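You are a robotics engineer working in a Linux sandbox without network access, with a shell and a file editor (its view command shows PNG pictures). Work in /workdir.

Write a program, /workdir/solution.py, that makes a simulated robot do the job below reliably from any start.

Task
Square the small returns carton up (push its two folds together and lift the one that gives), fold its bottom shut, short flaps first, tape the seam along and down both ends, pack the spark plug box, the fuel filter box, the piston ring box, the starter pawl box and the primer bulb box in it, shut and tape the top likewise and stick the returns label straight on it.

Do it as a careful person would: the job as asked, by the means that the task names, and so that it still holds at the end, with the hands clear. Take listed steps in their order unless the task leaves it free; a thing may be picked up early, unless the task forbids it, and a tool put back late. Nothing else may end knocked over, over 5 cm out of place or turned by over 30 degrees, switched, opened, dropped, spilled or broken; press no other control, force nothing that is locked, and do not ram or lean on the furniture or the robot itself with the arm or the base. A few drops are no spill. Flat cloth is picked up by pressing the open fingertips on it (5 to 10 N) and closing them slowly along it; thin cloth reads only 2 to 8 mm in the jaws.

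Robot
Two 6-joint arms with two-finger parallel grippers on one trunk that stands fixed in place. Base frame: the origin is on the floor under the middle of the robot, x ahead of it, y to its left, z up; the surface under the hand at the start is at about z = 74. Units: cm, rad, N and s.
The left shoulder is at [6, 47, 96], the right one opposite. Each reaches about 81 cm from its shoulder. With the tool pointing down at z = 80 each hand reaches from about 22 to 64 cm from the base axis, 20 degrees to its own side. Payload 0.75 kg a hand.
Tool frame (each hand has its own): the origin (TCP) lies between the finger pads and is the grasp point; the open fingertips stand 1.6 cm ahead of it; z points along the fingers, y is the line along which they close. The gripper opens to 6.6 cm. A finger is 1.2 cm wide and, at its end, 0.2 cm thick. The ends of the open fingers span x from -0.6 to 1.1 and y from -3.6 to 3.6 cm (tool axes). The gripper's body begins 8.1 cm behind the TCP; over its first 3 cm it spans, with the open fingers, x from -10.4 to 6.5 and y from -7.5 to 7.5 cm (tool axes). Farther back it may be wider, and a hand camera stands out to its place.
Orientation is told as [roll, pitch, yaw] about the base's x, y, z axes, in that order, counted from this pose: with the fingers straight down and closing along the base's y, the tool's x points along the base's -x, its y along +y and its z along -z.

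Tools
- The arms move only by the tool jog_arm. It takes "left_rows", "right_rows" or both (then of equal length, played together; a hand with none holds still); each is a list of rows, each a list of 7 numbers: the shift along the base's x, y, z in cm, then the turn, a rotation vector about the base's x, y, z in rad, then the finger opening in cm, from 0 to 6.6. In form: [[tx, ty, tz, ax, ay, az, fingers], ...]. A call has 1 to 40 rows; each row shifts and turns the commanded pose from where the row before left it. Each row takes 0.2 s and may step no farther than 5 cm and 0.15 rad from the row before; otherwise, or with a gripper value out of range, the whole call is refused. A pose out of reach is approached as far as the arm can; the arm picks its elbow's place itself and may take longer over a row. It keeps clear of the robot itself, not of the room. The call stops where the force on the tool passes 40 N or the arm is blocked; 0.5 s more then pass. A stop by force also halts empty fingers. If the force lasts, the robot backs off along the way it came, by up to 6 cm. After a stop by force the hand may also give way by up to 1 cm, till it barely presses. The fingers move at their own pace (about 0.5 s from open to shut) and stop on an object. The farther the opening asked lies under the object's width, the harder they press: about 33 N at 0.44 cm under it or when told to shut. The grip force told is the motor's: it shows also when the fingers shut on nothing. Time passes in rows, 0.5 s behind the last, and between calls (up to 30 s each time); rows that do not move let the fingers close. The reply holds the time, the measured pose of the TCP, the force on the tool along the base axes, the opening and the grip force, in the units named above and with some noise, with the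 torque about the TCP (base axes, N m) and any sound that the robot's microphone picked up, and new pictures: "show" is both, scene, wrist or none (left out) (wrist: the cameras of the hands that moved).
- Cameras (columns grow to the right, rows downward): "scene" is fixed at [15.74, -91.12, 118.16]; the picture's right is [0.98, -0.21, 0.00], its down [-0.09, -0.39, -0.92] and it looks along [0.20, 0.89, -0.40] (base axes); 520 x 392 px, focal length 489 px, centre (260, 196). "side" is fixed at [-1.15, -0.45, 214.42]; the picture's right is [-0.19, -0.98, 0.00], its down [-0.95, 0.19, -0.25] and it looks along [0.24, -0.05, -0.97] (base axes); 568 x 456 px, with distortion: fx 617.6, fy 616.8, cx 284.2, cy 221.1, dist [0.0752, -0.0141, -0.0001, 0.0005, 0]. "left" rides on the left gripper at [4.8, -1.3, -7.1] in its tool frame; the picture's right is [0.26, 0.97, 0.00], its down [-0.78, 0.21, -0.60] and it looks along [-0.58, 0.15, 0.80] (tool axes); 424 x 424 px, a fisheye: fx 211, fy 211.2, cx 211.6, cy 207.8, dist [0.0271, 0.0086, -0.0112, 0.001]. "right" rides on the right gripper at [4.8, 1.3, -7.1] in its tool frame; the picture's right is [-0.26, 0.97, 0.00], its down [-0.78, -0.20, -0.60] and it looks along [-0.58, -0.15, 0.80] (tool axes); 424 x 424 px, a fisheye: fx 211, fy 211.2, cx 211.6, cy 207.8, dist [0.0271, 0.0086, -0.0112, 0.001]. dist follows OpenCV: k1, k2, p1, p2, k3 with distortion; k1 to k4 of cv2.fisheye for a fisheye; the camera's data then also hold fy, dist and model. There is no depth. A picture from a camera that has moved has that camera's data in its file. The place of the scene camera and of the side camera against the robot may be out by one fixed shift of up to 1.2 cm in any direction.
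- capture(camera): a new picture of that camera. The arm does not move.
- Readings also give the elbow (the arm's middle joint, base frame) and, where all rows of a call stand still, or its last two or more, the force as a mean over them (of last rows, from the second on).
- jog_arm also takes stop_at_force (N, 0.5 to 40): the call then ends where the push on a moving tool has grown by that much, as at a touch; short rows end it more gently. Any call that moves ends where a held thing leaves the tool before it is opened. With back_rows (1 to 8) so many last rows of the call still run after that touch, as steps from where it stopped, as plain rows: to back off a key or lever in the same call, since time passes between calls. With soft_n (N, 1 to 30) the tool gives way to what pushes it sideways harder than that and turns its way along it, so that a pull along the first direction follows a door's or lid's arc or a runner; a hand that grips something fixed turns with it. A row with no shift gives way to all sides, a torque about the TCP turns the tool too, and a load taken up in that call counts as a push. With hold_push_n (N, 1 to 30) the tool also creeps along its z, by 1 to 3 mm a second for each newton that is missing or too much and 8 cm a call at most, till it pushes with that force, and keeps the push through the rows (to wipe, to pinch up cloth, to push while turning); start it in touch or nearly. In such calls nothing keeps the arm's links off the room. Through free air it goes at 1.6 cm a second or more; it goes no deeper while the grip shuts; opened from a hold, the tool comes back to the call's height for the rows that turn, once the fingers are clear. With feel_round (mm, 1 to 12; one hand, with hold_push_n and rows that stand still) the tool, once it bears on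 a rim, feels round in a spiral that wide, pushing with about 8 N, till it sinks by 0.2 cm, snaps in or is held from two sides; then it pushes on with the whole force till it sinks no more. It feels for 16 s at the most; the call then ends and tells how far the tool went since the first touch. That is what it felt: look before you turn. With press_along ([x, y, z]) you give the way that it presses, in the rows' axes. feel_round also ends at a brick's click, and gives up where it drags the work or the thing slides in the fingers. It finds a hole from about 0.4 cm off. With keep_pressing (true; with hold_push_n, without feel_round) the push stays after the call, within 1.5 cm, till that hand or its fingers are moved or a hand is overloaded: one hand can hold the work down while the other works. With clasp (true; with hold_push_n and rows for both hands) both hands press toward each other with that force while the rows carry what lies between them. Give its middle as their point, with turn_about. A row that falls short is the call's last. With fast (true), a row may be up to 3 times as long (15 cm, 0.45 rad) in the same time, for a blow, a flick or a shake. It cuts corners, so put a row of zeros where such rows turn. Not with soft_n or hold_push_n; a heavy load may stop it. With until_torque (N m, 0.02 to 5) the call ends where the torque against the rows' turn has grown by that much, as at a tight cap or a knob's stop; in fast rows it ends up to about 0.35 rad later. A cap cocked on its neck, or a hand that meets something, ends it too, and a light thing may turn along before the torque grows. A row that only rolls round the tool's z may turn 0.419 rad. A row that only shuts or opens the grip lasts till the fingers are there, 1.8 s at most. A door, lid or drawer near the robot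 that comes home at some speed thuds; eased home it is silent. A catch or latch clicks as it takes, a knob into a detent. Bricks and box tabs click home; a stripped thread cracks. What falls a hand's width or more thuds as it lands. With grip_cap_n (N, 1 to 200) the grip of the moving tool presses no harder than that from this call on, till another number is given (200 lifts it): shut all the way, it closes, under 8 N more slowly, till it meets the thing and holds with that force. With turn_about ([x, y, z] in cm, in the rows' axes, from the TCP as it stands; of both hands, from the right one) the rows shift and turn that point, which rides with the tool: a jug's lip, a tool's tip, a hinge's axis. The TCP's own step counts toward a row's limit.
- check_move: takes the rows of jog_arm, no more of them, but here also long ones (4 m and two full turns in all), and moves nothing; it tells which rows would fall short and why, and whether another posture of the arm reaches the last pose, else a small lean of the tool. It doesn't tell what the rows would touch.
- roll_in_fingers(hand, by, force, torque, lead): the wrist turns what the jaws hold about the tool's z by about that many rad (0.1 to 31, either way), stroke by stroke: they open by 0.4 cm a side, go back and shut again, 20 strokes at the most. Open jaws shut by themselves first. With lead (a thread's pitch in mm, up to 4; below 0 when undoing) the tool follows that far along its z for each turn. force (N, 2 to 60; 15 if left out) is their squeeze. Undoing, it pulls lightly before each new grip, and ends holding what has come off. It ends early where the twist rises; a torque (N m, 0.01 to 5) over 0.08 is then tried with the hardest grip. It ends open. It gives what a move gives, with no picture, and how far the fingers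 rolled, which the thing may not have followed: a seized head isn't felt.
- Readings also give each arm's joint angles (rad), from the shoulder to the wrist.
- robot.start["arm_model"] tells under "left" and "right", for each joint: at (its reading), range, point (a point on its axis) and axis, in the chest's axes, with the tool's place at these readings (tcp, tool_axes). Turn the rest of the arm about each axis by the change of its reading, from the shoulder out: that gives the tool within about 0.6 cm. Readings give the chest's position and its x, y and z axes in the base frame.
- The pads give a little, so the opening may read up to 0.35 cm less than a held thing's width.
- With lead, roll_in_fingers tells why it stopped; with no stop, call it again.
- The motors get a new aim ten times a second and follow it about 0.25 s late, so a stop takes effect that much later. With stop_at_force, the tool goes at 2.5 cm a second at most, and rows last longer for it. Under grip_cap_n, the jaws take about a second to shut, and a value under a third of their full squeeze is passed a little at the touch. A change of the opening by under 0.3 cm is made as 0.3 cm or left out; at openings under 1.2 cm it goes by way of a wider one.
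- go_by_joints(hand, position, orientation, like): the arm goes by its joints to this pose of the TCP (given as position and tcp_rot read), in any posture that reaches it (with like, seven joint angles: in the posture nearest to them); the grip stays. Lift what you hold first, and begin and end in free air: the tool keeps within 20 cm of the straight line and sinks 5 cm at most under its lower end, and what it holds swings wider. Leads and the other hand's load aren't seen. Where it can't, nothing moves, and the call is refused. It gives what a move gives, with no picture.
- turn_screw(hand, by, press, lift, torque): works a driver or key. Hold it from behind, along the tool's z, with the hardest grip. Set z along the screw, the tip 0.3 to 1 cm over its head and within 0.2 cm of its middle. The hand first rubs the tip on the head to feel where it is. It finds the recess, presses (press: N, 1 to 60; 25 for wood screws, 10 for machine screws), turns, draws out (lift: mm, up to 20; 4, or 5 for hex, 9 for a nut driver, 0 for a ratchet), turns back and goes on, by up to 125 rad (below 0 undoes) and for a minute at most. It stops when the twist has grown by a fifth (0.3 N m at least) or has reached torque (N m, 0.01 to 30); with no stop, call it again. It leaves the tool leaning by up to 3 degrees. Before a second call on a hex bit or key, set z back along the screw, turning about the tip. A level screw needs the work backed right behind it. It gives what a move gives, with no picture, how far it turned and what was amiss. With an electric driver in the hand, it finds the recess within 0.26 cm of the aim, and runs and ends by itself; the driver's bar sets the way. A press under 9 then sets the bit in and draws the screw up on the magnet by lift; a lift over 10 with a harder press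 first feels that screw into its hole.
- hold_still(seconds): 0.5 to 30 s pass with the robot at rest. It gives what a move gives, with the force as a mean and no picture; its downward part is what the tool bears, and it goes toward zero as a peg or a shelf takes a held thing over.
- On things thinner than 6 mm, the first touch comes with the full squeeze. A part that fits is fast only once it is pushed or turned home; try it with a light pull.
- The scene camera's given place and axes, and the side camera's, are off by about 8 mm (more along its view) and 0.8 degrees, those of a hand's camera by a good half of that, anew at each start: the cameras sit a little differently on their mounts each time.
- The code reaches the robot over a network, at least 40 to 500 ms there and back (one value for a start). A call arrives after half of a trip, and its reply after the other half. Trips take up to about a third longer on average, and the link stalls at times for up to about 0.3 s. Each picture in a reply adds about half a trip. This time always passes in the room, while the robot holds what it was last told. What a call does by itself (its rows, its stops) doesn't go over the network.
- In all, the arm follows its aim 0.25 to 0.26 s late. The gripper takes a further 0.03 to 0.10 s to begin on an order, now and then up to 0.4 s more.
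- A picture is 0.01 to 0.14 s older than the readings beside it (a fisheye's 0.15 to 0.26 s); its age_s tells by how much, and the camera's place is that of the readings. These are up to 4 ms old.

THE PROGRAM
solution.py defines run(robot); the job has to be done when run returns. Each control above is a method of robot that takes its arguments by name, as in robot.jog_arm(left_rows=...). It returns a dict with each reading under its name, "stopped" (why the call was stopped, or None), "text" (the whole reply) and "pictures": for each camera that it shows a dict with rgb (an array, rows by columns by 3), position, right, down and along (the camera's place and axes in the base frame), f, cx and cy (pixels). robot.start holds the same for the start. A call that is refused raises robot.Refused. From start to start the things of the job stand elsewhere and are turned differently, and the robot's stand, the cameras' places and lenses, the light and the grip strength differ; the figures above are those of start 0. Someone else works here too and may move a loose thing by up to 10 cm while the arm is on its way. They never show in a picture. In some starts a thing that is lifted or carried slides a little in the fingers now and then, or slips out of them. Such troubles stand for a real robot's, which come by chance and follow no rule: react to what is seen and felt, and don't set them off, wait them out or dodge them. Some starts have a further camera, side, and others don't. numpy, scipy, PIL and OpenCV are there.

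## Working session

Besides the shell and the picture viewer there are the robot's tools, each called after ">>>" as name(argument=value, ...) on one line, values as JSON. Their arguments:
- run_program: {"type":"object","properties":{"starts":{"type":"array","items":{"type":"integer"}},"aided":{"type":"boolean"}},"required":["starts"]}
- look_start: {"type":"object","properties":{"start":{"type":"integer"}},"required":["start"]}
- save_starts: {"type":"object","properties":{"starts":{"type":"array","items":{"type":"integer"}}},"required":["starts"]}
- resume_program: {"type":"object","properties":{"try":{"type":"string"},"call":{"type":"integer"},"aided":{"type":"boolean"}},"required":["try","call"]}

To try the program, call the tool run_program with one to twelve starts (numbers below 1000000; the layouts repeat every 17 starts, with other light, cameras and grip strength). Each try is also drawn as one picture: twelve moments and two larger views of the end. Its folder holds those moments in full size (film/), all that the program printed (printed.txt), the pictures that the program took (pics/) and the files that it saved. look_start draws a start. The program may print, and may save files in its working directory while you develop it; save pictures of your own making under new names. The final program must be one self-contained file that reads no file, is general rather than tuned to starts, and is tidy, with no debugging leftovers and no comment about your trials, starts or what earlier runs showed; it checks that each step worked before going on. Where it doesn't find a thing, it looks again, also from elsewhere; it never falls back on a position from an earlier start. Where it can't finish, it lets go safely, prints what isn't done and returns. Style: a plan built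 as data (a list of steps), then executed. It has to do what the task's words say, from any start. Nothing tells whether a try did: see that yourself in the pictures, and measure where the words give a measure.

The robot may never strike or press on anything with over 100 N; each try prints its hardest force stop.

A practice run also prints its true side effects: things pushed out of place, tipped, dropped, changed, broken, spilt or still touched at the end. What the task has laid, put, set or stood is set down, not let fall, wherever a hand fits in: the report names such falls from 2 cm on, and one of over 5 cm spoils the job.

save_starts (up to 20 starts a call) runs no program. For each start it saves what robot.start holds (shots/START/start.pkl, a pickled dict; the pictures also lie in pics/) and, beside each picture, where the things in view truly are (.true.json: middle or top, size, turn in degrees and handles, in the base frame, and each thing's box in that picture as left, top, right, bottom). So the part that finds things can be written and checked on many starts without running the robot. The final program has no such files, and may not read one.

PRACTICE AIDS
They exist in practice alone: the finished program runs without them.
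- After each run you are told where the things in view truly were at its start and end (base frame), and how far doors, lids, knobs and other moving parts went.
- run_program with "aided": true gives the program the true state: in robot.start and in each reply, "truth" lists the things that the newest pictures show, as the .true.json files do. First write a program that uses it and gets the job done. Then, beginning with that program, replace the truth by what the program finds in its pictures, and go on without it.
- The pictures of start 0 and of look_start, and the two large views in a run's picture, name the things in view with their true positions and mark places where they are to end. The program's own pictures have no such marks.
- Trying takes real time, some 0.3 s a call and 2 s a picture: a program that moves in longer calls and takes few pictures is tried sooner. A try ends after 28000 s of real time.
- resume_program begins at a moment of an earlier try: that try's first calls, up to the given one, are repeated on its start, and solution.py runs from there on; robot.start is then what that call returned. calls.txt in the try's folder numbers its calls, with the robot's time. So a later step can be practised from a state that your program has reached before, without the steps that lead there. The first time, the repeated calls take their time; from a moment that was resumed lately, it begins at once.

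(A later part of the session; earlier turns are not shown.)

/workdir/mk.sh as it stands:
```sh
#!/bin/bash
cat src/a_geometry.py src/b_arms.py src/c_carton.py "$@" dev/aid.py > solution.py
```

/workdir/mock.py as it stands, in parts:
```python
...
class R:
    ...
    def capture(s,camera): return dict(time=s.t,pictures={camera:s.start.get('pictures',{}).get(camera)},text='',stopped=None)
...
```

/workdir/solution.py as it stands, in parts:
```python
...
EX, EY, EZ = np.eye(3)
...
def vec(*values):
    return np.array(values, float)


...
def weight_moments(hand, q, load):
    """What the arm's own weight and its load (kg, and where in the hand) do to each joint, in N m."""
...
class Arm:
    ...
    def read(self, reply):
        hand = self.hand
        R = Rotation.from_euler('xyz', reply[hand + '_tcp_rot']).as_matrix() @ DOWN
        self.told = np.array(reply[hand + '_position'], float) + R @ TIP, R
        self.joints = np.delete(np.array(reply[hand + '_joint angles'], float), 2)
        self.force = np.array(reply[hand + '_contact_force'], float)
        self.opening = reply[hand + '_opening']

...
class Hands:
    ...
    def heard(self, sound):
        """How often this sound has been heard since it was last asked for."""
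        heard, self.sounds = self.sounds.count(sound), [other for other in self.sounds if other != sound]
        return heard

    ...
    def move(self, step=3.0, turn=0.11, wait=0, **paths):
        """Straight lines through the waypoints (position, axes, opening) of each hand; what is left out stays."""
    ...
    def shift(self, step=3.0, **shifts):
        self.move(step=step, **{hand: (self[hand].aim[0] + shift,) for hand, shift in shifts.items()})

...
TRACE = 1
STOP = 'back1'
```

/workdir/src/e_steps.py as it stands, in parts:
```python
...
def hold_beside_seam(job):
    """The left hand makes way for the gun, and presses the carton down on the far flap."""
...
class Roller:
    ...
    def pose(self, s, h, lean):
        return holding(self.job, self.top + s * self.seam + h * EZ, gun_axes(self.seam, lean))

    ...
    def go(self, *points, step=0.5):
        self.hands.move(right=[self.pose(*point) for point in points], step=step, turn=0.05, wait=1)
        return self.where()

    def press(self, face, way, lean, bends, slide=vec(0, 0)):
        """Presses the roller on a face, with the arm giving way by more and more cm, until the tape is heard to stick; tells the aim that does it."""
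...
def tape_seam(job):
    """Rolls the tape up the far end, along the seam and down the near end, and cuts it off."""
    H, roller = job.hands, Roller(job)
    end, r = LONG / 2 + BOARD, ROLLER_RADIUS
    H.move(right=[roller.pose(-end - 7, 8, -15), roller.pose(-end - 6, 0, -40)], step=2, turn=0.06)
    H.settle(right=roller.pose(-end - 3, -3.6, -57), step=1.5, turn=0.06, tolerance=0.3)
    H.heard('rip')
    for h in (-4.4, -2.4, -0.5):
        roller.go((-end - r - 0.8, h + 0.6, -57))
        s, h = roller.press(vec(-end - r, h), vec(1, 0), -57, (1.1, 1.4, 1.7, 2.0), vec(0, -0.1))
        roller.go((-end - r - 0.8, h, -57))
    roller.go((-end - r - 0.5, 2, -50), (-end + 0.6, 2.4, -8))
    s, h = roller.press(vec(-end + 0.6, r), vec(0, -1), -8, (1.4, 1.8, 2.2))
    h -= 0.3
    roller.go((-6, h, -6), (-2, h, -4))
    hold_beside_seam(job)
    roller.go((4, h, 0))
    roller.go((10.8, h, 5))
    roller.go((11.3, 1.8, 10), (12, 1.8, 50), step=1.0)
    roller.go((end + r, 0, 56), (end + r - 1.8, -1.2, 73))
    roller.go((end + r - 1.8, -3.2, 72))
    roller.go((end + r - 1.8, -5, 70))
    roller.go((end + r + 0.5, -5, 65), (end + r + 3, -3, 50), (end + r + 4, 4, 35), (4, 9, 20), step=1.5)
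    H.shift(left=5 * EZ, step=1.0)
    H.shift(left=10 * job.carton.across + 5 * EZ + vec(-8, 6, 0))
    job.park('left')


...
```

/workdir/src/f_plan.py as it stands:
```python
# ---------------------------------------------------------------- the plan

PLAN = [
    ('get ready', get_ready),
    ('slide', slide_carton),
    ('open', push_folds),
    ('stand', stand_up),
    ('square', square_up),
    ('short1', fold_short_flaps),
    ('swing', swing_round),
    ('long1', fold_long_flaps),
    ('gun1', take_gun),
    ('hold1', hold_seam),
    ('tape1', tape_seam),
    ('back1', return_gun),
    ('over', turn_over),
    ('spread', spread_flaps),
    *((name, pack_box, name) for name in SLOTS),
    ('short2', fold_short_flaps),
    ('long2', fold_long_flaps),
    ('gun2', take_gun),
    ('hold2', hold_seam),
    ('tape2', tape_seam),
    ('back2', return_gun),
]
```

View /workdir/view/a.png

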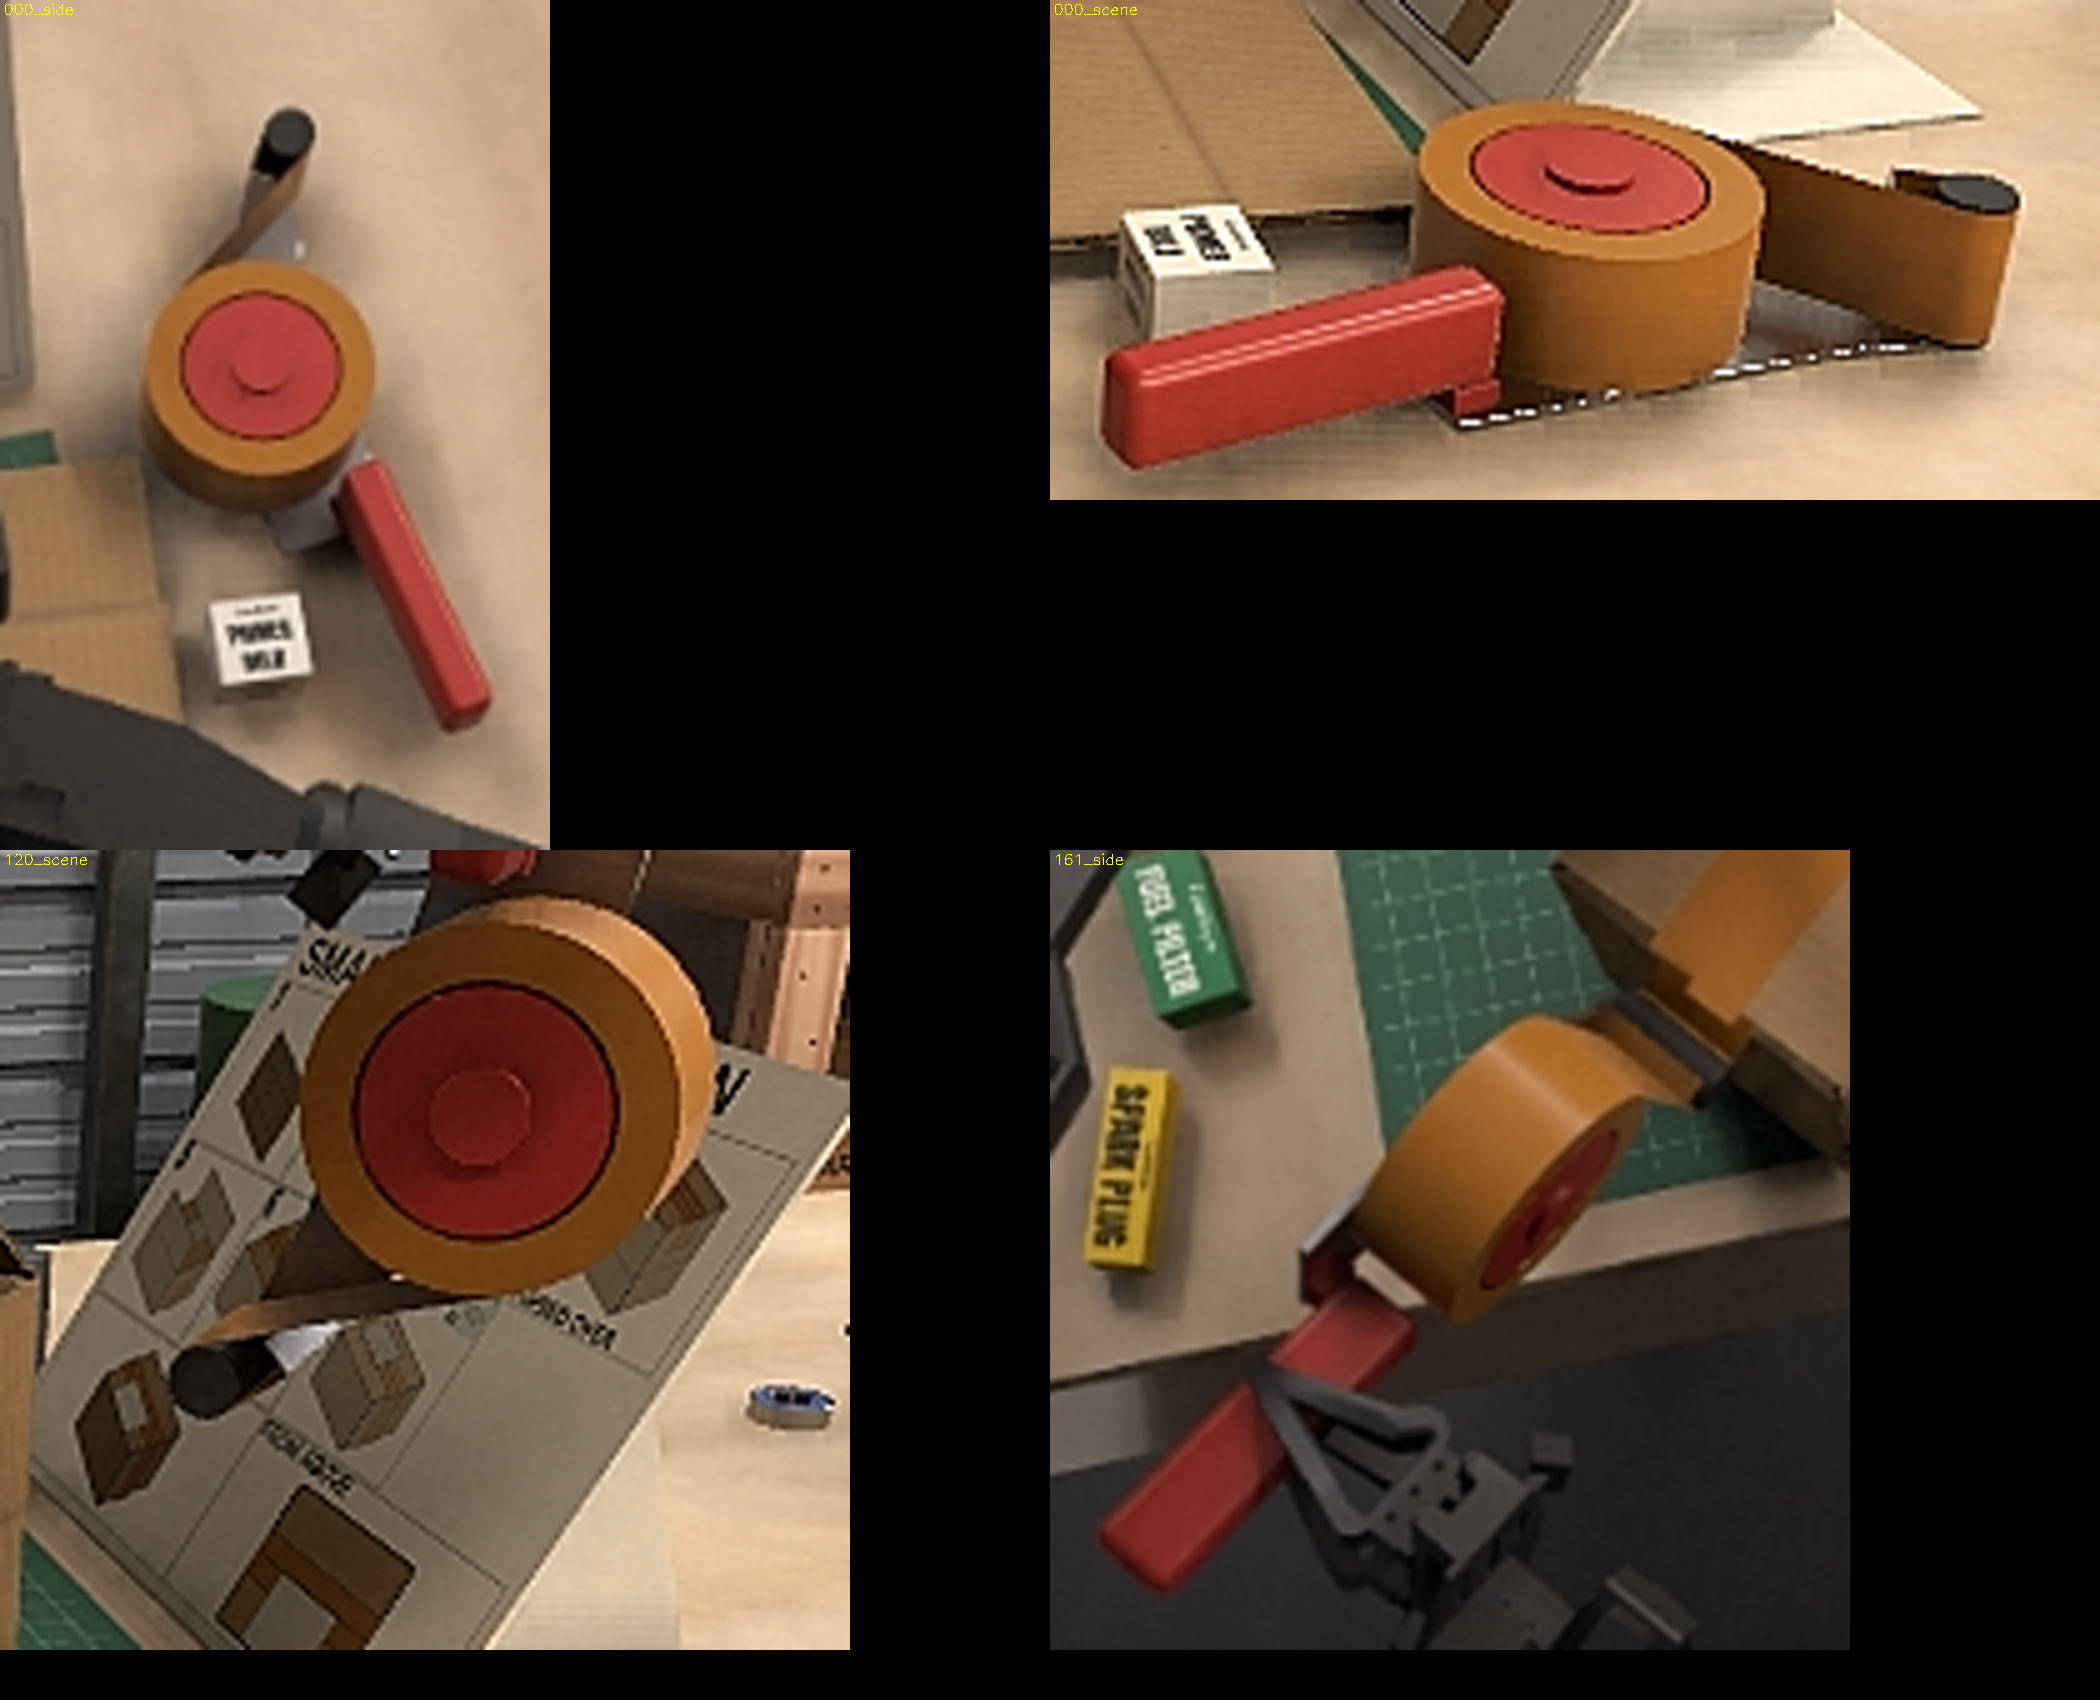

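```bash
cd /workdir && python - <<'E'
s=open('src/e_steps.py').read()
a=s.index("    s, h = roller.press(vec(-end + 0.6, r)"); b=s.index('    H.shift(left=5 * EZ, step=1.0)')
s=s[:a]+'''    s, h = roller.press(vec(-end + 0.6, r), vec(0, -1), -8, (1.4, 1.8, 2.2))
    h -= 0.9
    roller.go((-6, h, -8), (-2, h, -6))
    hold_beside_seam(job)
    roller.go((4, h, -4))
    roller.go((10.6, h, 0))
    roller.go((11.3, 1.8, 10), (12.5, 1.8, 40), (end + r + 0.6, 0, 50), step=1.0)
    H.heard('rip')
    for h, lean in ((-0.7, 50), (-2.6, 56), (-4.5, 62)):
        roller.go((end + r + 0.3, h + 0.3, lean))
        roller.press(vec(end + r - 0.7, h), vec(-1, 0), lean, (1.1, 1.5, 1.9, 2.3), vec(0, -0.05))
        print(weight_moments('right', H['right'].q, H['right'].load))
    H.shift(right=-5 * EX, step=1.0)
    H.move(right=[(H['right'].aim[0] + vec(0, -1.5, 8),), roller.pose(end + 2, 6, 35), roller.pose(4, 9, 10)], step=1.0, turn=0.06)
'''+s[b:]
open('src/e_steps.py','w').write(s)
E
./mk.sh dev/truth_eyes.py src/e_steps.py src/f_plan.py; sed -i "s/STOP = 'back1'/STOP = 'tape1'/" solution.py; for m in 36.5 48.5; do MATX=$m python mock.py - | grep -E 'tape|FAIL|^\['; done
```

```text
[ 0.  10.4  5.7  1.2  0.9  0.2]
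[ 0.  10.7  5.5  1.2  1.   0.2]
[ 0.  11.   5.3  1.2  1.1  0.2]
== tape1 {}
[ 0.  10.7  5.2  1.1  1.2  0.2]
[ 0.  11.   5.   1.1  1.3  0.2]
[ 0.  11.3  4.8  1.1  1.3  0.2]
== tape2 {}
[ 0.  10.3  6.   0.9  1.2  0.2]
[ 0.  10.6  5.7  0.9  1.3  0.2]
[ 0.  10.9  5.5  0.9  1.3  0.2]
== tape1 {}
[ 0.  10.6  5.4  0.8  1.4  0.2]
[ 0.  10.9  5.1  0.8  1.5  0.2]
[ 0.  11.1  4.9  0.8  1.5  0.2]
== tape2 {}
```

>>> resume_program(try="035_start0", call=102, aided=true)

```text
start 0: the program ran to its end; ended at 356 s after 62 calls; force stops 0; side effects: rt gun is still touched; picture: runs/041_start0/film.png
truly, at the start (base frame, cm): spark plug box middle [31.5, 33.1, 75.3], turned 164.0 degrees; small returns carton inside top [40.7, 3.6, 82.0], turned -96.0 degrees; fuel filter box middle [41.8, 29.2, 75.7], turned -172.0 degrees; piston ring box middle [31.1, -32.0, 75.0], turned -162.0 degrees; starter pawl box middle [32.7, -45.3, 75.2], turned -3.0 degrees; primer bulb box middle [44.4, -26.8, 75.6], turned -94.0 degrees; returns label middle [57.4, 33.2, 81.5], turned -53.0 degrees; small returns carton left bottom flap middle [37.0, 7.5, 75.0], turned to 0.0 degrees (shut 90.0, open 0.0); small returns carton back bottom flap middle [34.8, -10.9, 75.3], turned to 0.0 degrees (shut 90.0, open 0.0); small returns carton left wall middle [45.4, 6.7, 75.0], turned to 2.0 degrees (shut 90.0, open 0.0); small returns carton right bottom flap middle [34.8, -14.4, 74.6], turned to -0.0 degrees (shut 90.0, open 0.0); small returns carton front bottom flap middle [36.2, 4.0, 74.4], turned to 0.0 degrees (shut 90.0, open 0.0); small returns carton back wall middle [43.6, -11.8, 75.3], turned to 178.0 degrees (shut 90.0, open 0.0); small returns carton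 right wall middle [43.3, -15.3, 74.6], turned to 2.0 degrees (shut 90.0, open 0.0); small returns carton left top flap middle [53.9, 5.8, 75.0], turned to 0.0 degrees (shut 90.0, open 0.0); label feeder middle [59.5, 34.8, 77.7], turned -53.0 degrees
truly, at the end (base frame, cm): small returns carton middle [32.2, -7.2, 86.8], turned -48.0 degrees; spark plug box middle [31.5, 33.1, 75.3], turned 164.0 degrees; small returns carton inside top [38.0, -2.1, 91.3], turned -48.0 degrees; fuel filter box middle [41.8, 29.2, 75.7], turned -172.0 degrees; piston ring box middle [31.1, -32.0, 75.0], turned -162.0 degrees; starter pawl box middle [32.7, -45.3, 75.2], turned -3.0 degrees; primer bulb box middle [44.4, -26.8, 75.6], turned -94.0 degrees; returns label middle [57.4, 33.2, 81.5], turned -53.0 degrees; red tape gun middle [36.6, -0.9, 115.5], turned -53.0 degrees; small returns carton left wall middle [30.8, 6.0, 86.8], turned to 87.4 degrees (shut 90.0, open 0.0); small returns carton left bottom flap middle [33.2, 3.1, 91.3], turned to 92.7 degrees (shut 90.0, open 0.0); small returns carton front bottom flap middle [35.1, -4.7, 91.9], turned to 90.2 degrees (shut 90.0, open 0.0); small returns carton back bottom flap middle [41.3, -0.1, 91.9], turned to 90.3 degrees (shut 90.0, open 0.0); small returns carton right bottom flap middle [43.2, -7.8, 91.5], turned to 90.1 degrees (shut 90.0, open 0.0); small returns carton left top flap middle [30.8, 6.0, 78.4], turned to 0.0 degrees (shut 90.0, open 0.0); small returns carton back wall middle [44.2, 2.5, 86.8], turned to 92.6 degrees (shut 90.0, open 0.0)
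truly, parts that move: small returns carton left bottom flap turns from 90 (shut) to 0 (open) degrees: 0 at the start, 0 to 92.8 on the way, 92.7 at the end; small returns carton back bottom flap turns from 90 (shut) to 0 (open) degrees: 0 at the start, 0 to 90.3 on the way, 90.3 at the end; small returns carton left wall turns from 90 (shut) to 0 (open) degrees: 2 at the start, 2 to 87.4 on the way, 87.4 at the end; small returns carton right bottom flap turns from 90 (shut) to 0 (open) degrees: -0 at the start, -0 to 90.2 on the way, 90.1 at the end; small returns carton front bottom flap turns from 90 (shut) to 0 (open) degrees: 0 at the start, 0 to 90.4 on the way, 90.2 at the end; small returns carton back wall turns from 90 (shut) to 0 (open) degrees: 178 at the start, 92.6 to 178 on the way, 92.6 at the end; small returns carton right wall turns from 90 (shut) to 0 (open) degrees: 2 at the start, 2 to 87.4 on the way, 87.4 at the end; small returns carton left top flap turns from 90 (shut) to 0 (open) degrees: 0 at the start, 0 to 0 on the way, 0 at the end
 1.9] r4 lag0.4 F[-1 -5  3] o2.17  heard: rip, rip
     cmd [ 4.  -1.1 -4. ] kin 5.00 1.11 true 5.20 1.08 lat -0.67 [0.77, -0.46, -0.59]
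#136 r[ 35.1   4.2 112.7] e[-0.2  0.1  0.1] r3 lag1.8 F[-2 -4 -4] o2.17  heard: rip, rip
     cmd [10.6 -1.1  0. ] kin 12.06 -0.78 true 12.47 -0.69 lat 0.21 [1.07, -0.56, -0.93]
#138 r[ 21.5  19.5 109.3] e[-0.   0.1  0.2] r3 lag2.2 F[ 0 -8 -4] o2.17  
     cmd [13.1  0.  50. ] kin 14.07 -0.45 true 14.71 -0.31 lat 0.05 [1.46, -0.84, -2.2]
#140 r[ 21.8  19.2 108.5] e[ 0.1  0.1 -0.3] r2 lag4.9 F[-1  9 -4] o2.17  
     cmd [12.8 -0.4 50. ] kin 13.45 -1.13 true 14.11 -1.02 lat 0.12 [1.45, -0.84, -2.19]
#142 r[ 22.9  17.8 108.2] e[-0.2  0.2 -0.2] r3 lag4.7 F[-1  9 -5] o2.17  
     cmd [10.7 -0.7 50. ] kin 11.81 -1.54 true 12.51 -1.41 lat 0.21 [1.39, -0.83, -2.1]
#144 r[ 23.   17.6 108.2] e[-0.4  0.3 -0.2] r4 lag4.7 F[-2 10 -4] o2.17  
     cmd [10.3 -0.8 50. ] kin 11.84 -1.76 true 12.35 -1.54 lat 0.18 [1.38, -0.82, -2.07]
#146 r[ 23.   17.3 108.2] e[-0.6  0.2 -0.2] r4 lag4.6 F[-2  9 -4] o2.18  
     cmd [ 9.9 -0.8 50. ] kin 11.62 -1.84 true 12.54 -1.93 lat 0.40 [1.37, -0.82, -2.05]
#148 r[ 23.4  16.8 108.2] e[-0.6  0.2 -0.1] r4 lag4.5 F[-1 10 -5] o2.22  
     cmd [ 9.3 -0.8 50. ] kin 11.08 -1.87 true 12.41 -2.29 lat 0.25 [1.35, -0.82, -2.03]
[ 0.  11.4  6.   1.3  0.7  0.2]
#150 r[ 20.6  20.5 105.3] e[0.  0.1 0.1] r3 lag2.3 F[ 0 -7 -4] o2.22  
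     cmd [12.8 -2.3 56. ] kin 13.64 -3.00 true 14.92 -3.56 lat 0.08 [1.41, -0.88, -2.22]
#152 r[ 21.9  18.9 104.7] e[-0.   0.  -0.2] r2 lag4.8 F[ 0  8 -6] o2.22  
     cmd [10.7 -2.6 56. ] kin 11.37 -3.47 true 12.55 -3.96 lat 0.21 [1.35, -0.87, -2.14]
[ 0.  11.9  5.9  1.4  0.7  0.2]
#154 r[ 19.5  21.7 101.8] e[-0.1  0.1  0.1] r3 lag2.2 F[ 1 -8 -4] o2.22  
     cmd [12.8 -4.2 62. ] kin 13.61 -4.87 true 14.97 -5.59 lat 0.23 [1.4, -0.91, -2.29]
#156 r[ 20.9  20.1 101.1] e[-0.   0.1 -0.2] r2 lag4.9 F[-1  9 -5] o2.22  
     cmd [10.7 -4.5 62. ] kin 11.35 -5.41 true 12.62 -6.08 lat 0.08 [1.33, -0.9, -2.2]
[ 0.  12.2  5.7  1.4  0.8  0.2]
#158 r[ 15.9  20.  101.3] e[0. 0. 0.] r3 lag2.2 F[ 2 -8 -3] o2.22  
#159 r[ 35.8   3.4 122.5] e[-0.1  0.  -0.2] r2 lag3.5 F[ 2  5 -3] o2.22  
#160 r[ 37.    2.1 122.9] e[-0.1  0.1 -0.3] r2 lag3.6 F[ 3  6 -3] o2.20  heard: snap
#161 l[41.9  1.4 95.2] e[-0.2  0.1  0. ] r2 lag3.6 F[ 0 -1 -3] o6.60  
#162 l[ 41.6  14.1 100.2] e[0.1 0.  0.1] r2 lag2.3 F[ 7 -3  0] o6.60  
#163 l[ 26.9  29.9 102.9] e[-0.1 -0.1 -0.1] r1 lag0.8 F[ 4 -2  2] o6.60  
== tape1: call 164 t356
```

```bash
cd /workdir && cut -c1-190 runs/041_start0/printed.txt | sed -n 24,50p
```

```text
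#125 r[ 51.7 -14.1 115.5] e[ 0.1 -0.   0.1] r1 lag3.9 F[ 1 -1 -7] o2.17  
     cmd [-10.8   2.4  -8. ] kin -10.29 2.69 true -10.83 2.42 lat -0.29 [-0.42, -0.29, 0.54]
#127 r[ 51.4 -14.1 113.9] e[-0.2 -0.1  1.1] r3 lag0.2 F[ 1 -1  5] o2.17  heard: rip
     cmd [-10.8  -0.2  -8. ] kin -9.63 1.23 true -9.75 1.06 lat -0.48 [-0.32, -0.38, 0.46]
#129 r[ 45.4  -7.3 114. ] e[ 0.2 -0.3  1.9] r4 lag0.4 F[ 0 -4  5] o2.17  heard: rip, rip, rip
     cmd [-2.  -1.1 -6. ] kin -0.96 1.14 true -0.69 1.17 lat -0.85 [0.35, -0.39, -0.17]
#131 l[33.3  3.1 95. ] e[ 0.   0.2 -0.1] r0 lag2.9 F[ 1  0 -3] o6.60  
#132 l[42.2  1.5 94.2] e[0.1 0.1 0.3] r2 lag1.2 F[-7  5  0] o6.60  
#133 l[42.1  1.  92.8] e[ 0.1 -0.4  2.6] r4 lag1.5 F[ 5 -2 18] o6.58  
#134 r[ 41.   -2.2 114.2] e[ 0.3 -0.3  1.9] r4 lag0.4 F[-1 -5  3] o2.17  heard: rip, rip
     cmd [ 4.  -1.1 -4. ] kin 5.00 1.11 true 5.20 1.08 lat -0.67 [0.77, -0.46, -0.59]
#136 r[ 35.1   4.2 112.7] e[-0.2  0.1  0.1] r3 lag1.8 F[-2 -4 -4] o2.17  heard: rip, rip
     cmd [10.6 -1.1  0. ] kin 12.06 -0.78 true 12.47 -0.69 lat 0.21 [1.07, -0.56, -0.93]
#138 r[ 21.5  19.5 109.3] e[-0.   0.1  0.2] r3 lag2.2 F[ 0 -8 -4] o2.17  
     cmd [13.1  0.  50. ] kin 14.07 -0.45 true 14.71 -0.31 lat 0.05 [1.46, -0.84, -2.2]
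#140 r[ 21.8  19.2 108.5] e[ 0.1  0.1 -0.3] r2 lag4.9 F[-1  9 -4] o2.17  
     cmd [12.8 -0.4 50. ] kin 13.45 -1.13 true 14.11 -1.02 lat 0.12 [1.45, -0.84, -2.19]
#142 r[ 22.9  17.8 108.2] e[-0.2  0.2 -0.2] r3 lag4.7 F[-1  9 -5] o2.17  
     cmd [10.7 -0.7 50. ] kin 11.81 -1.54 true 12.51 -1.41 lat 0.21 [1.39, -0.83, -2.1]
#144 r[ 23.   17.6 108.2] e[-0.4  0.3 -0.2] r4 lag4.7 F[-2 10 -4] o2.17  
     cmd [10.3 -0.8 50. ] kin 11.84 -1.76 true 12.35 -1.54 lat 0.18 [1.38, -0.82, -2.07]
#146 r[ 23.   17.3 108.2] e[-0.6  0.2 -0.2] r4 lag4.6 F[-2  9 -4] o2.18  
     cmd [ 9.9 -0.8 50. ] kin 11.62 -1.84 true 12.54 -1.93 lat 0.40 [1.37, -0.82, -2.05]
#148 r[ 23.4  16.8 108.2] e[-0.6  0.2 -0.1] r4 lag4.5 F[-1 10 -5] o2.22  
     cmd [ 9.3 -0.8 50. ] kin 11.08 -1.87 true 12.41 -2.29 lat 0.25 [1.35, -0.82, -2.03]
[ 0.  11.4  6.   1.3  0.7  0.2]
#150 r[ 20.6  20.5 105.3] e[0.  0.1 0.1] r3 lag2.3 F[ 0 -7 -4] o2.22  
```

```bash
cd /workdir && python mont.py 41 3 3 '*side@-9:180,100,350,290' '*side@-1:180,100,350,290' '/workdir/runs/037_start0/pics/*side@-2:180,100,350,290' '/workdir/runs/036_start0/pics/*side@-1:180,100,350,290' 'film/11*:150,80,380,300' '/workdir/runs/036_start0/film/11*:150,80,380,300'
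```

```text
(1320, 2070, 3)
```

View /workdir/view/a.png

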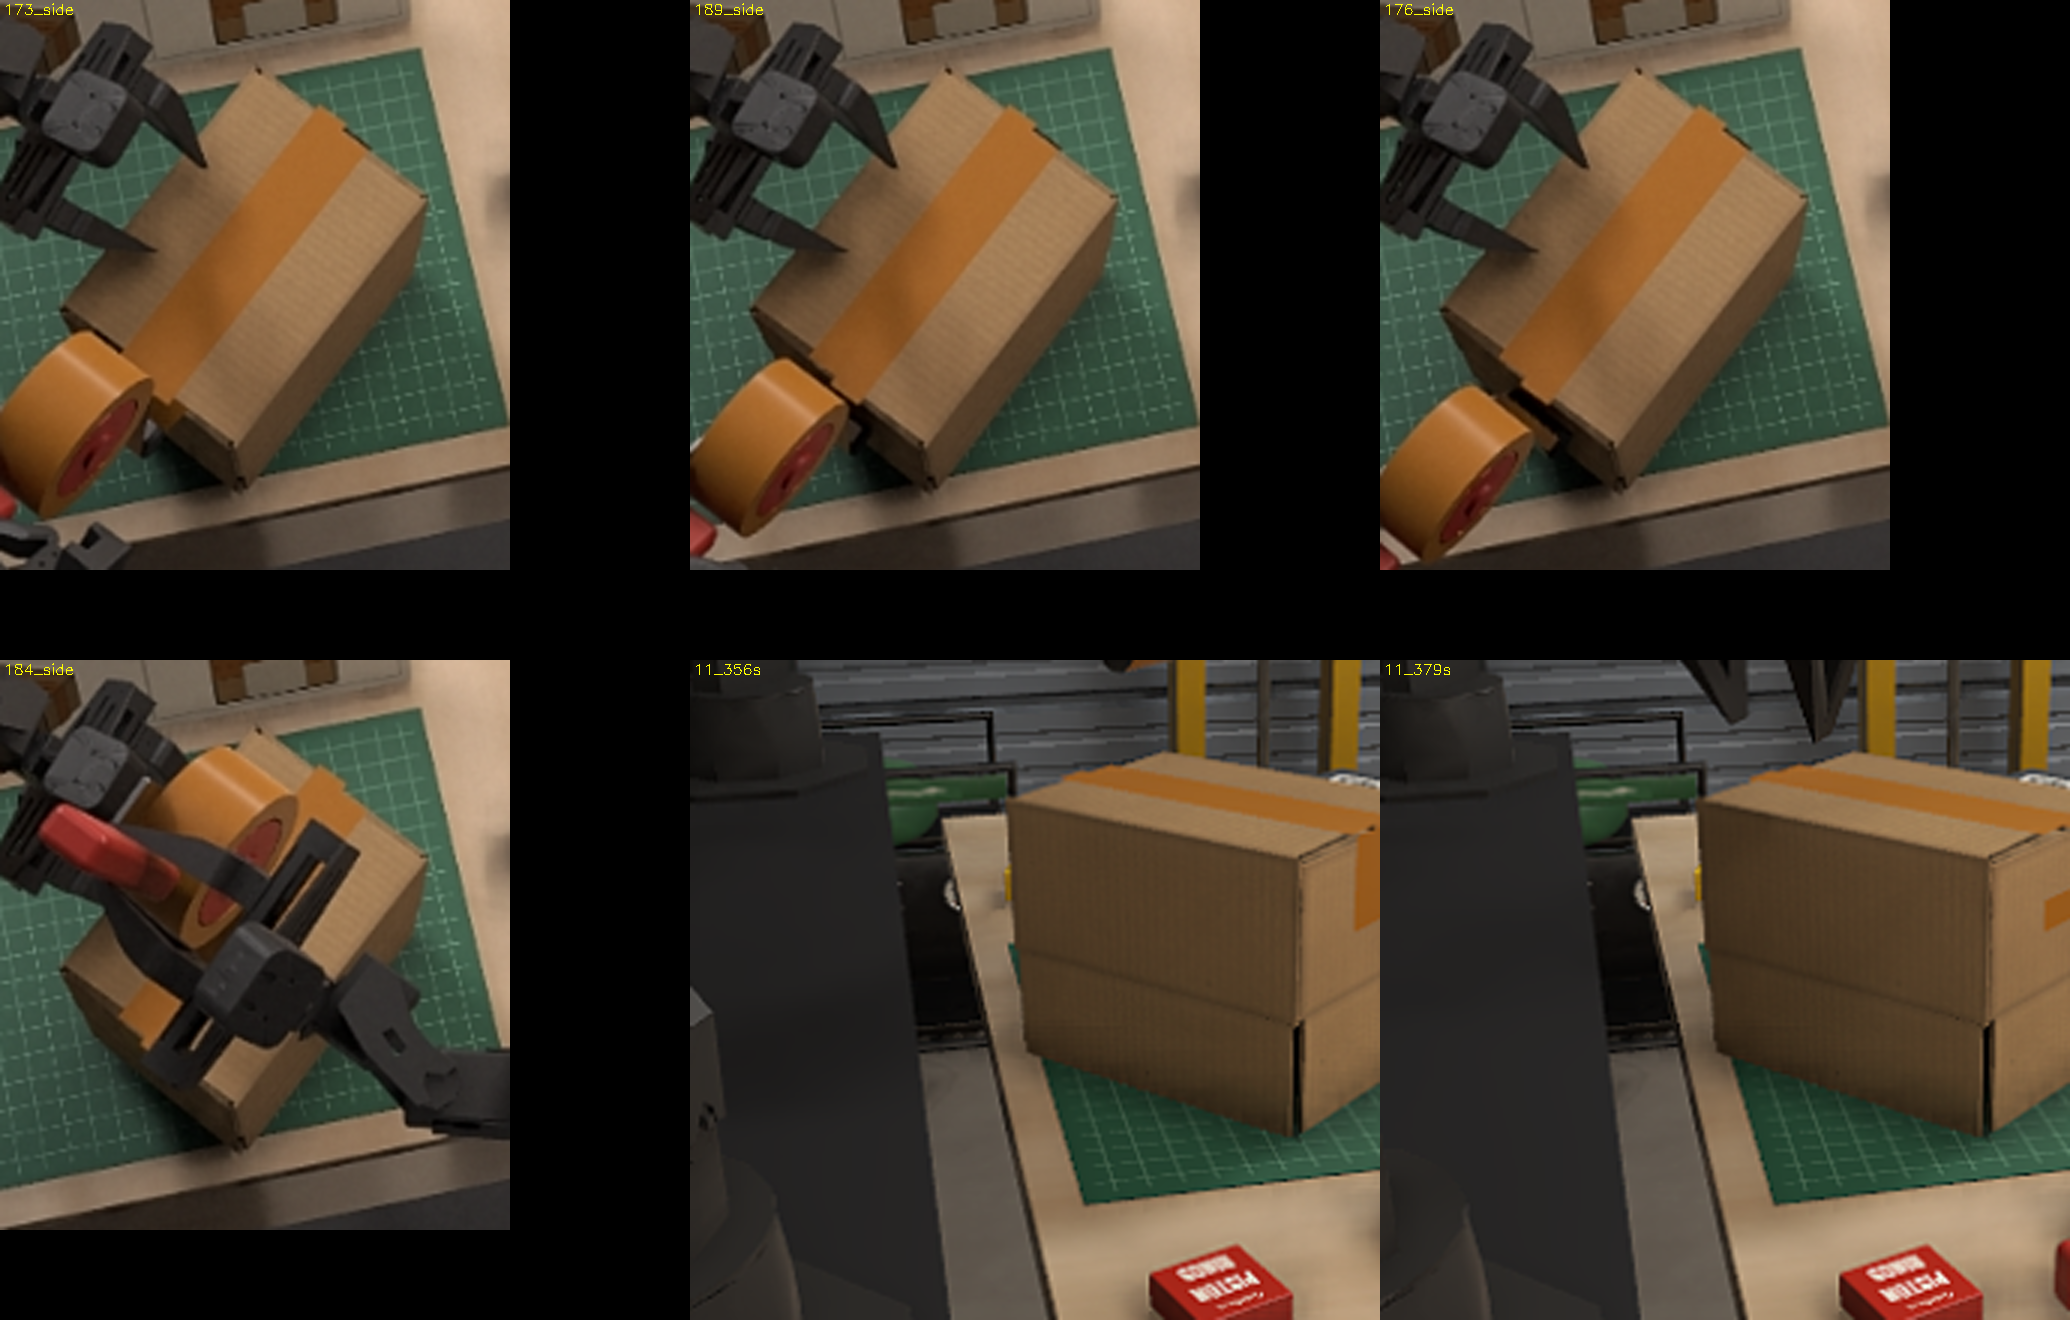

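```bash
cd /workdir && cat > solution.py <<'E'
def run(robot):
    robot.capture(camera='left')
E
```

```text
(no output)
```

>>> resume_program(try="041_start0", call=164)

```text
start 0: the program ran to its end; ended at 356 s after 1 calls; force stops 0; side effects: rt gun is still touched; picture: runs/042_start0/film.png
truly, at the start (base frame, cm): spark plug box middle [31.5, 33.1, 75.3], turned 164.0 degrees; small returns carton inside top [40.7, 3.6, 82.0], turned -96.0 degrees; fuel filter box middle [41.8, 29.2, 75.7], turned -172.0 degrees; piston ring box middle [31.1, -32.0, 75.0], turned -162.0 degrees; starter pawl box middle [32.7, -45.3, 75.2], turned -3.0 degrees; primer bulb box middle [44.4, -26.8, 75.6], turned -94.0 degrees; returns label middle [57.4, 33.2, 81.5], turned -53.0 degrees; small returns carton left bottom flap middle [37.0, 7.5, 75.0], turned to 0.0 degrees (shut 90.0, open 0.0); small returns carton back bottom flap middle [34.8, -10.9, 75.3], turned to 0.0 degrees (shut 90.0, open 0.0); small returns carton left wall middle [45.4, 6.7, 75.0], turned to 2.0 degrees (shut 90.0, open 0.0); small returns carton right bottom flap middle [34.8, -14.4, 74.6], turned to -0.0 degrees (shut 90.0, open 0.0); small returns carton front bottom flap middle [36.2, 4.0, 74.4], turned to 0.0 degrees (shut 90.0, open 0.0); small returns carton back wall middle [43.6, -11.8, 75.3], turned to 178.0 degrees (shut 90.0, open 0.0); small returns carton right wall middle [43.3, -15.3, 74.6], turned to 2.0 degrees (shut 90.0, open 0.0); small returns carton left top flap middle [53.9, 5.8, 75.0], turned to 0.0 degrees (shut 90.0, open 0.0); label feeder middle [59.5, 34.8, 77.7], turned -53.0 degrees
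truly, at the end (base frame, cm): small returns carton middle [32.2, -7.2, 86.8], turned -48.0 degrees; spark plug box middle [31.5, 33.1, 75.3], turned 164.0 degrees; small returns carton inside top [38.0, -2.1, 91.3], turned -48.0 degrees; fuel filter box middle [41.8, 29.2, 75.7], turned -172.0 degrees; piston ring box middle [31.1, -32.0, 75.0], turned -162.0 degrees; starter pawl box middle [32.7, -45.3, 75.2], turned -3.0 degrees; primer bulb box middle [44.4, -26.8, 75.6], turned -94.0 degrees; returns label middle [57.4, 33.2, 81.5], turned -53.0 degrees; red tape gun middle [36.6, -0.9, 115.5], turned -53.0 degrees; small returns carton left wall middle [30.8, 6.0, 86.8], turned to 87.4 degrees (shut 90.0, open 0.0); small returns carton left bottom flap middle [33.2, 3.1, 91.3], turned to 92.7 degrees (shut 90.0, open 0.0); small returns carton front bottom flap middle [35.1, -4.7, 91.9], turned to 90.2 degrees (shut 90.0, open 0.0); small returns carton back bottom flap middle [41.3, -0.1, 91.9], turned to 90.3 degrees (shut 90.0, open 0.0); small returns carton right bottom flap middle [43.2, -7.8, 91.5], turned to 90.1 degrees (shut 90.0, open 0.0); small returns carton left top flap middle [30.8, 6.0, 78.4], turned to 0.0 degrees (shut 90.0, open 0.0); small returns carton back wall middle [44.2, 2.5, 86.8], turned to 92.6 degrees (shut 90.0, open 0.0)
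truly, parts that move: small returns carton left bottom flap turns from 90 (shut) to 0 (open) degrees: 0 at the start, 0 to 92.8 on the way, 92.7 at the end; small returns carton back bottom flap turns from 90 (shut) to 0 (open) degrees: 0 at the start, 0 to 90.3 on the way, 90.3 at the end; small returns carton left wall turns from 90 (shut) to 0 (open) degrees: 2 at the start, 2 to 87.4 on the way, 87.4 at the end; small returns carton right bottom flap turns from 90 (shut) to 0 (open) degrees: -0 at the start, -0 to 90.2 on the way, 90.1 at the end; small returns carton front bottom flap turns from 90 (shut) to 0 (open) degrees: 0 at the start, 0 to 90.4 on the way, 90.2 at the end; small returns carton back wall turns from 90 (shut) to 0 (open) degrees: 178 at the start, 92.6 to 178 on the way, 92.6 at the end; small returns carton right wall turns from 90 (shut) to 0 (open) degrees: 2 at the start, 2 to 87.4 on the way, 87.4 at the end; small returns carton left top flap turns from 90 (shut) to 0 (open) degrees: 0 at the start, 0 to 0 on the way, 0 at the end
```

>>> resume_program(try="037_start0", call=152)

```text
start 0: the program ran to its end; ended at 341 s after 1 calls; force stops 0; side effects: rt gun is still touched; picture: runs/043_start0/film.png
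truly, at the start (base frame, cm): spark plug box middle [31.5, 33.1, 75.3], turned 164.0 degrees; small returns carton inside top [40.7, 3.6, 82.0], turned -96.0 degrees; fuel filter box middle [41.8, 29.2, 75.7], turned -172.0 degrees; piston ring box middle [31.1, -32.0, 75.0], turned -162.0 degrees; starter pawl box middle [32.7, -45.3, 75.2], turned -3.0 degrees; primer bulb box middle [44.4, -26.8, 75.6], turned -94.0 degrees; returns label middle [57.4, 33.2, 81.5], turned -53.0 degrees; small returns carton left bottom flap middle [37.0, 7.5, 75.0], turned to 0.0 degrees (shut 90.0, open 0.0); small returns carton back bottom flap middle [34.8, -10.9, 75.3], turned to 0.0 degrees (shut 90.0, open 0.0); small returns carton left wall middle [45.4, 6.7, 75.0], turned to 2.0 degrees (shut 90.0, open 0.0); small returns carton right bottom flap middle [34.8, -14.4, 74.6], turned to -0.0 degrees (shut 90.0, open 0.0); small returns carton front bottom flap middle [36.2, 4.0, 74.4], turned to 0.0 degrees (shut 90.0, open 0.0); small returns carton back wall middle [43.6, -11.8, 75.3], turned to 178.0 degrees (shut 90.0, open 0.0); small returns carton right wall middle [43.3, -15.3, 74.6], turned to 2.0 degrees (shut 90.0, open 0.0); small returns carton left top flap middle [53.9, 5.8, 75.0], turned to 0.0 degrees (shut 90.0, open 0.0); label feeder middle [59.5, 34.8, 77.7], turned -53.0 degrees
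truly, at the end (base frame, cm): small returns carton middle [32.2, -7.2, 86.8], turned -48.0 degrees; spark plug box middle [31.5, 33.1, 75.3], turned 164.0 degrees; small returns carton inside top [38.0, -2.1, 91.3], turned -48.0 degrees; fuel filter box middle [41.8, 29.2, 75.7], turned -172.0 degrees; piston ring box middle [31.1, -32.0, 75.0], turned -162.0 degrees; starter pawl box middle [32.7, -45.3, 75.2], turned -3.0 degrees; primer bulb box middle [44.4, -26.8, 75.6], turned -94.0 degrees; returns label middle [57.4, 33.2, 81.5], turned -53.0 degrees; red tape gun middle [22.3, 15.2, 96.0], turned -55.0 degrees; small returns carton left wall middle [30.8, 6.0, 86.8], turned to 87.4 degrees (shut 90.0, open 0.0); small returns carton left bottom flap middle [33.2, 3.1, 91.3], turned to 92.8 degrees (shut 90.0, open 0.0); small returns carton left top flap middle [30.8, 6.0, 78.4], turned to 0.0 degrees (shut 90.0, open 0.0); small returns carton front bottom flap middle [35.1, -4.7, 91.9], turned to 90.3 degrees (shut 90.0, open 0.0); small returns carton back bottom flap middle [41.3, -0.1, 91.9], turned to 90.3 degrees (shut 90.0, open 0.0); small returns carton back wall middle [44.2, 2.5, 86.8], turned to 92.6 degrees (shut 90.0, open 0.0); small returns carton front top flap middle [32.3, -7.2, 78.0], turned to 1.3 degrees (shut 90.0, open 0.0)
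truly, parts that move: small returns carton left bottom flap turns from 90 (shut) to 0 (open) degrees: 0 at the start, 0 to 92.8 on the way, 92.8 at the end; small returns carton back bottom flap turns from 90 (shut) to 0 (open) degrees: 0 at the start, 0 to 90.3 on the way, 90.3 at the end; small returns carton left wall turns from 90 (shut) to 0 (open) degrees: 2 at the start, 2 to 87.4 on the way, 87.4 at the end; small returns carton right bottom flap turns from 90 (shut) to 0 (open) degrees: -0 at the start, -0 to 90.1 on the way, 90.1 at the end; small returns carton front bottom flap turns from 90 (shut) to 0 (open) degrees: 0 at the start, 0 to 90.3 on the way, 90.3 at the end; small returns carton back wall turns from 90 (shut) to 0 (open) degrees: 178 at the start, 92.6 to 178 on the way, 92.6 at the end; small returns carton right wall turns from 90 (shut) to 0 (open) degrees: 2 at the start, 2 to 87.4 on the way, 87.4 at the end; small returns carton left top flap turns from 90 (shut) to 0 (open) degrees: 0 at the start, 0 to 0 on the way, 0 at the end
```

```bash
cd /workdir && python mont.py 42 1.6 2 '*left@-1' '/workdir/runs/043_start0/pics/*left@-1'
```

```text
(678, 1356, 3)
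```

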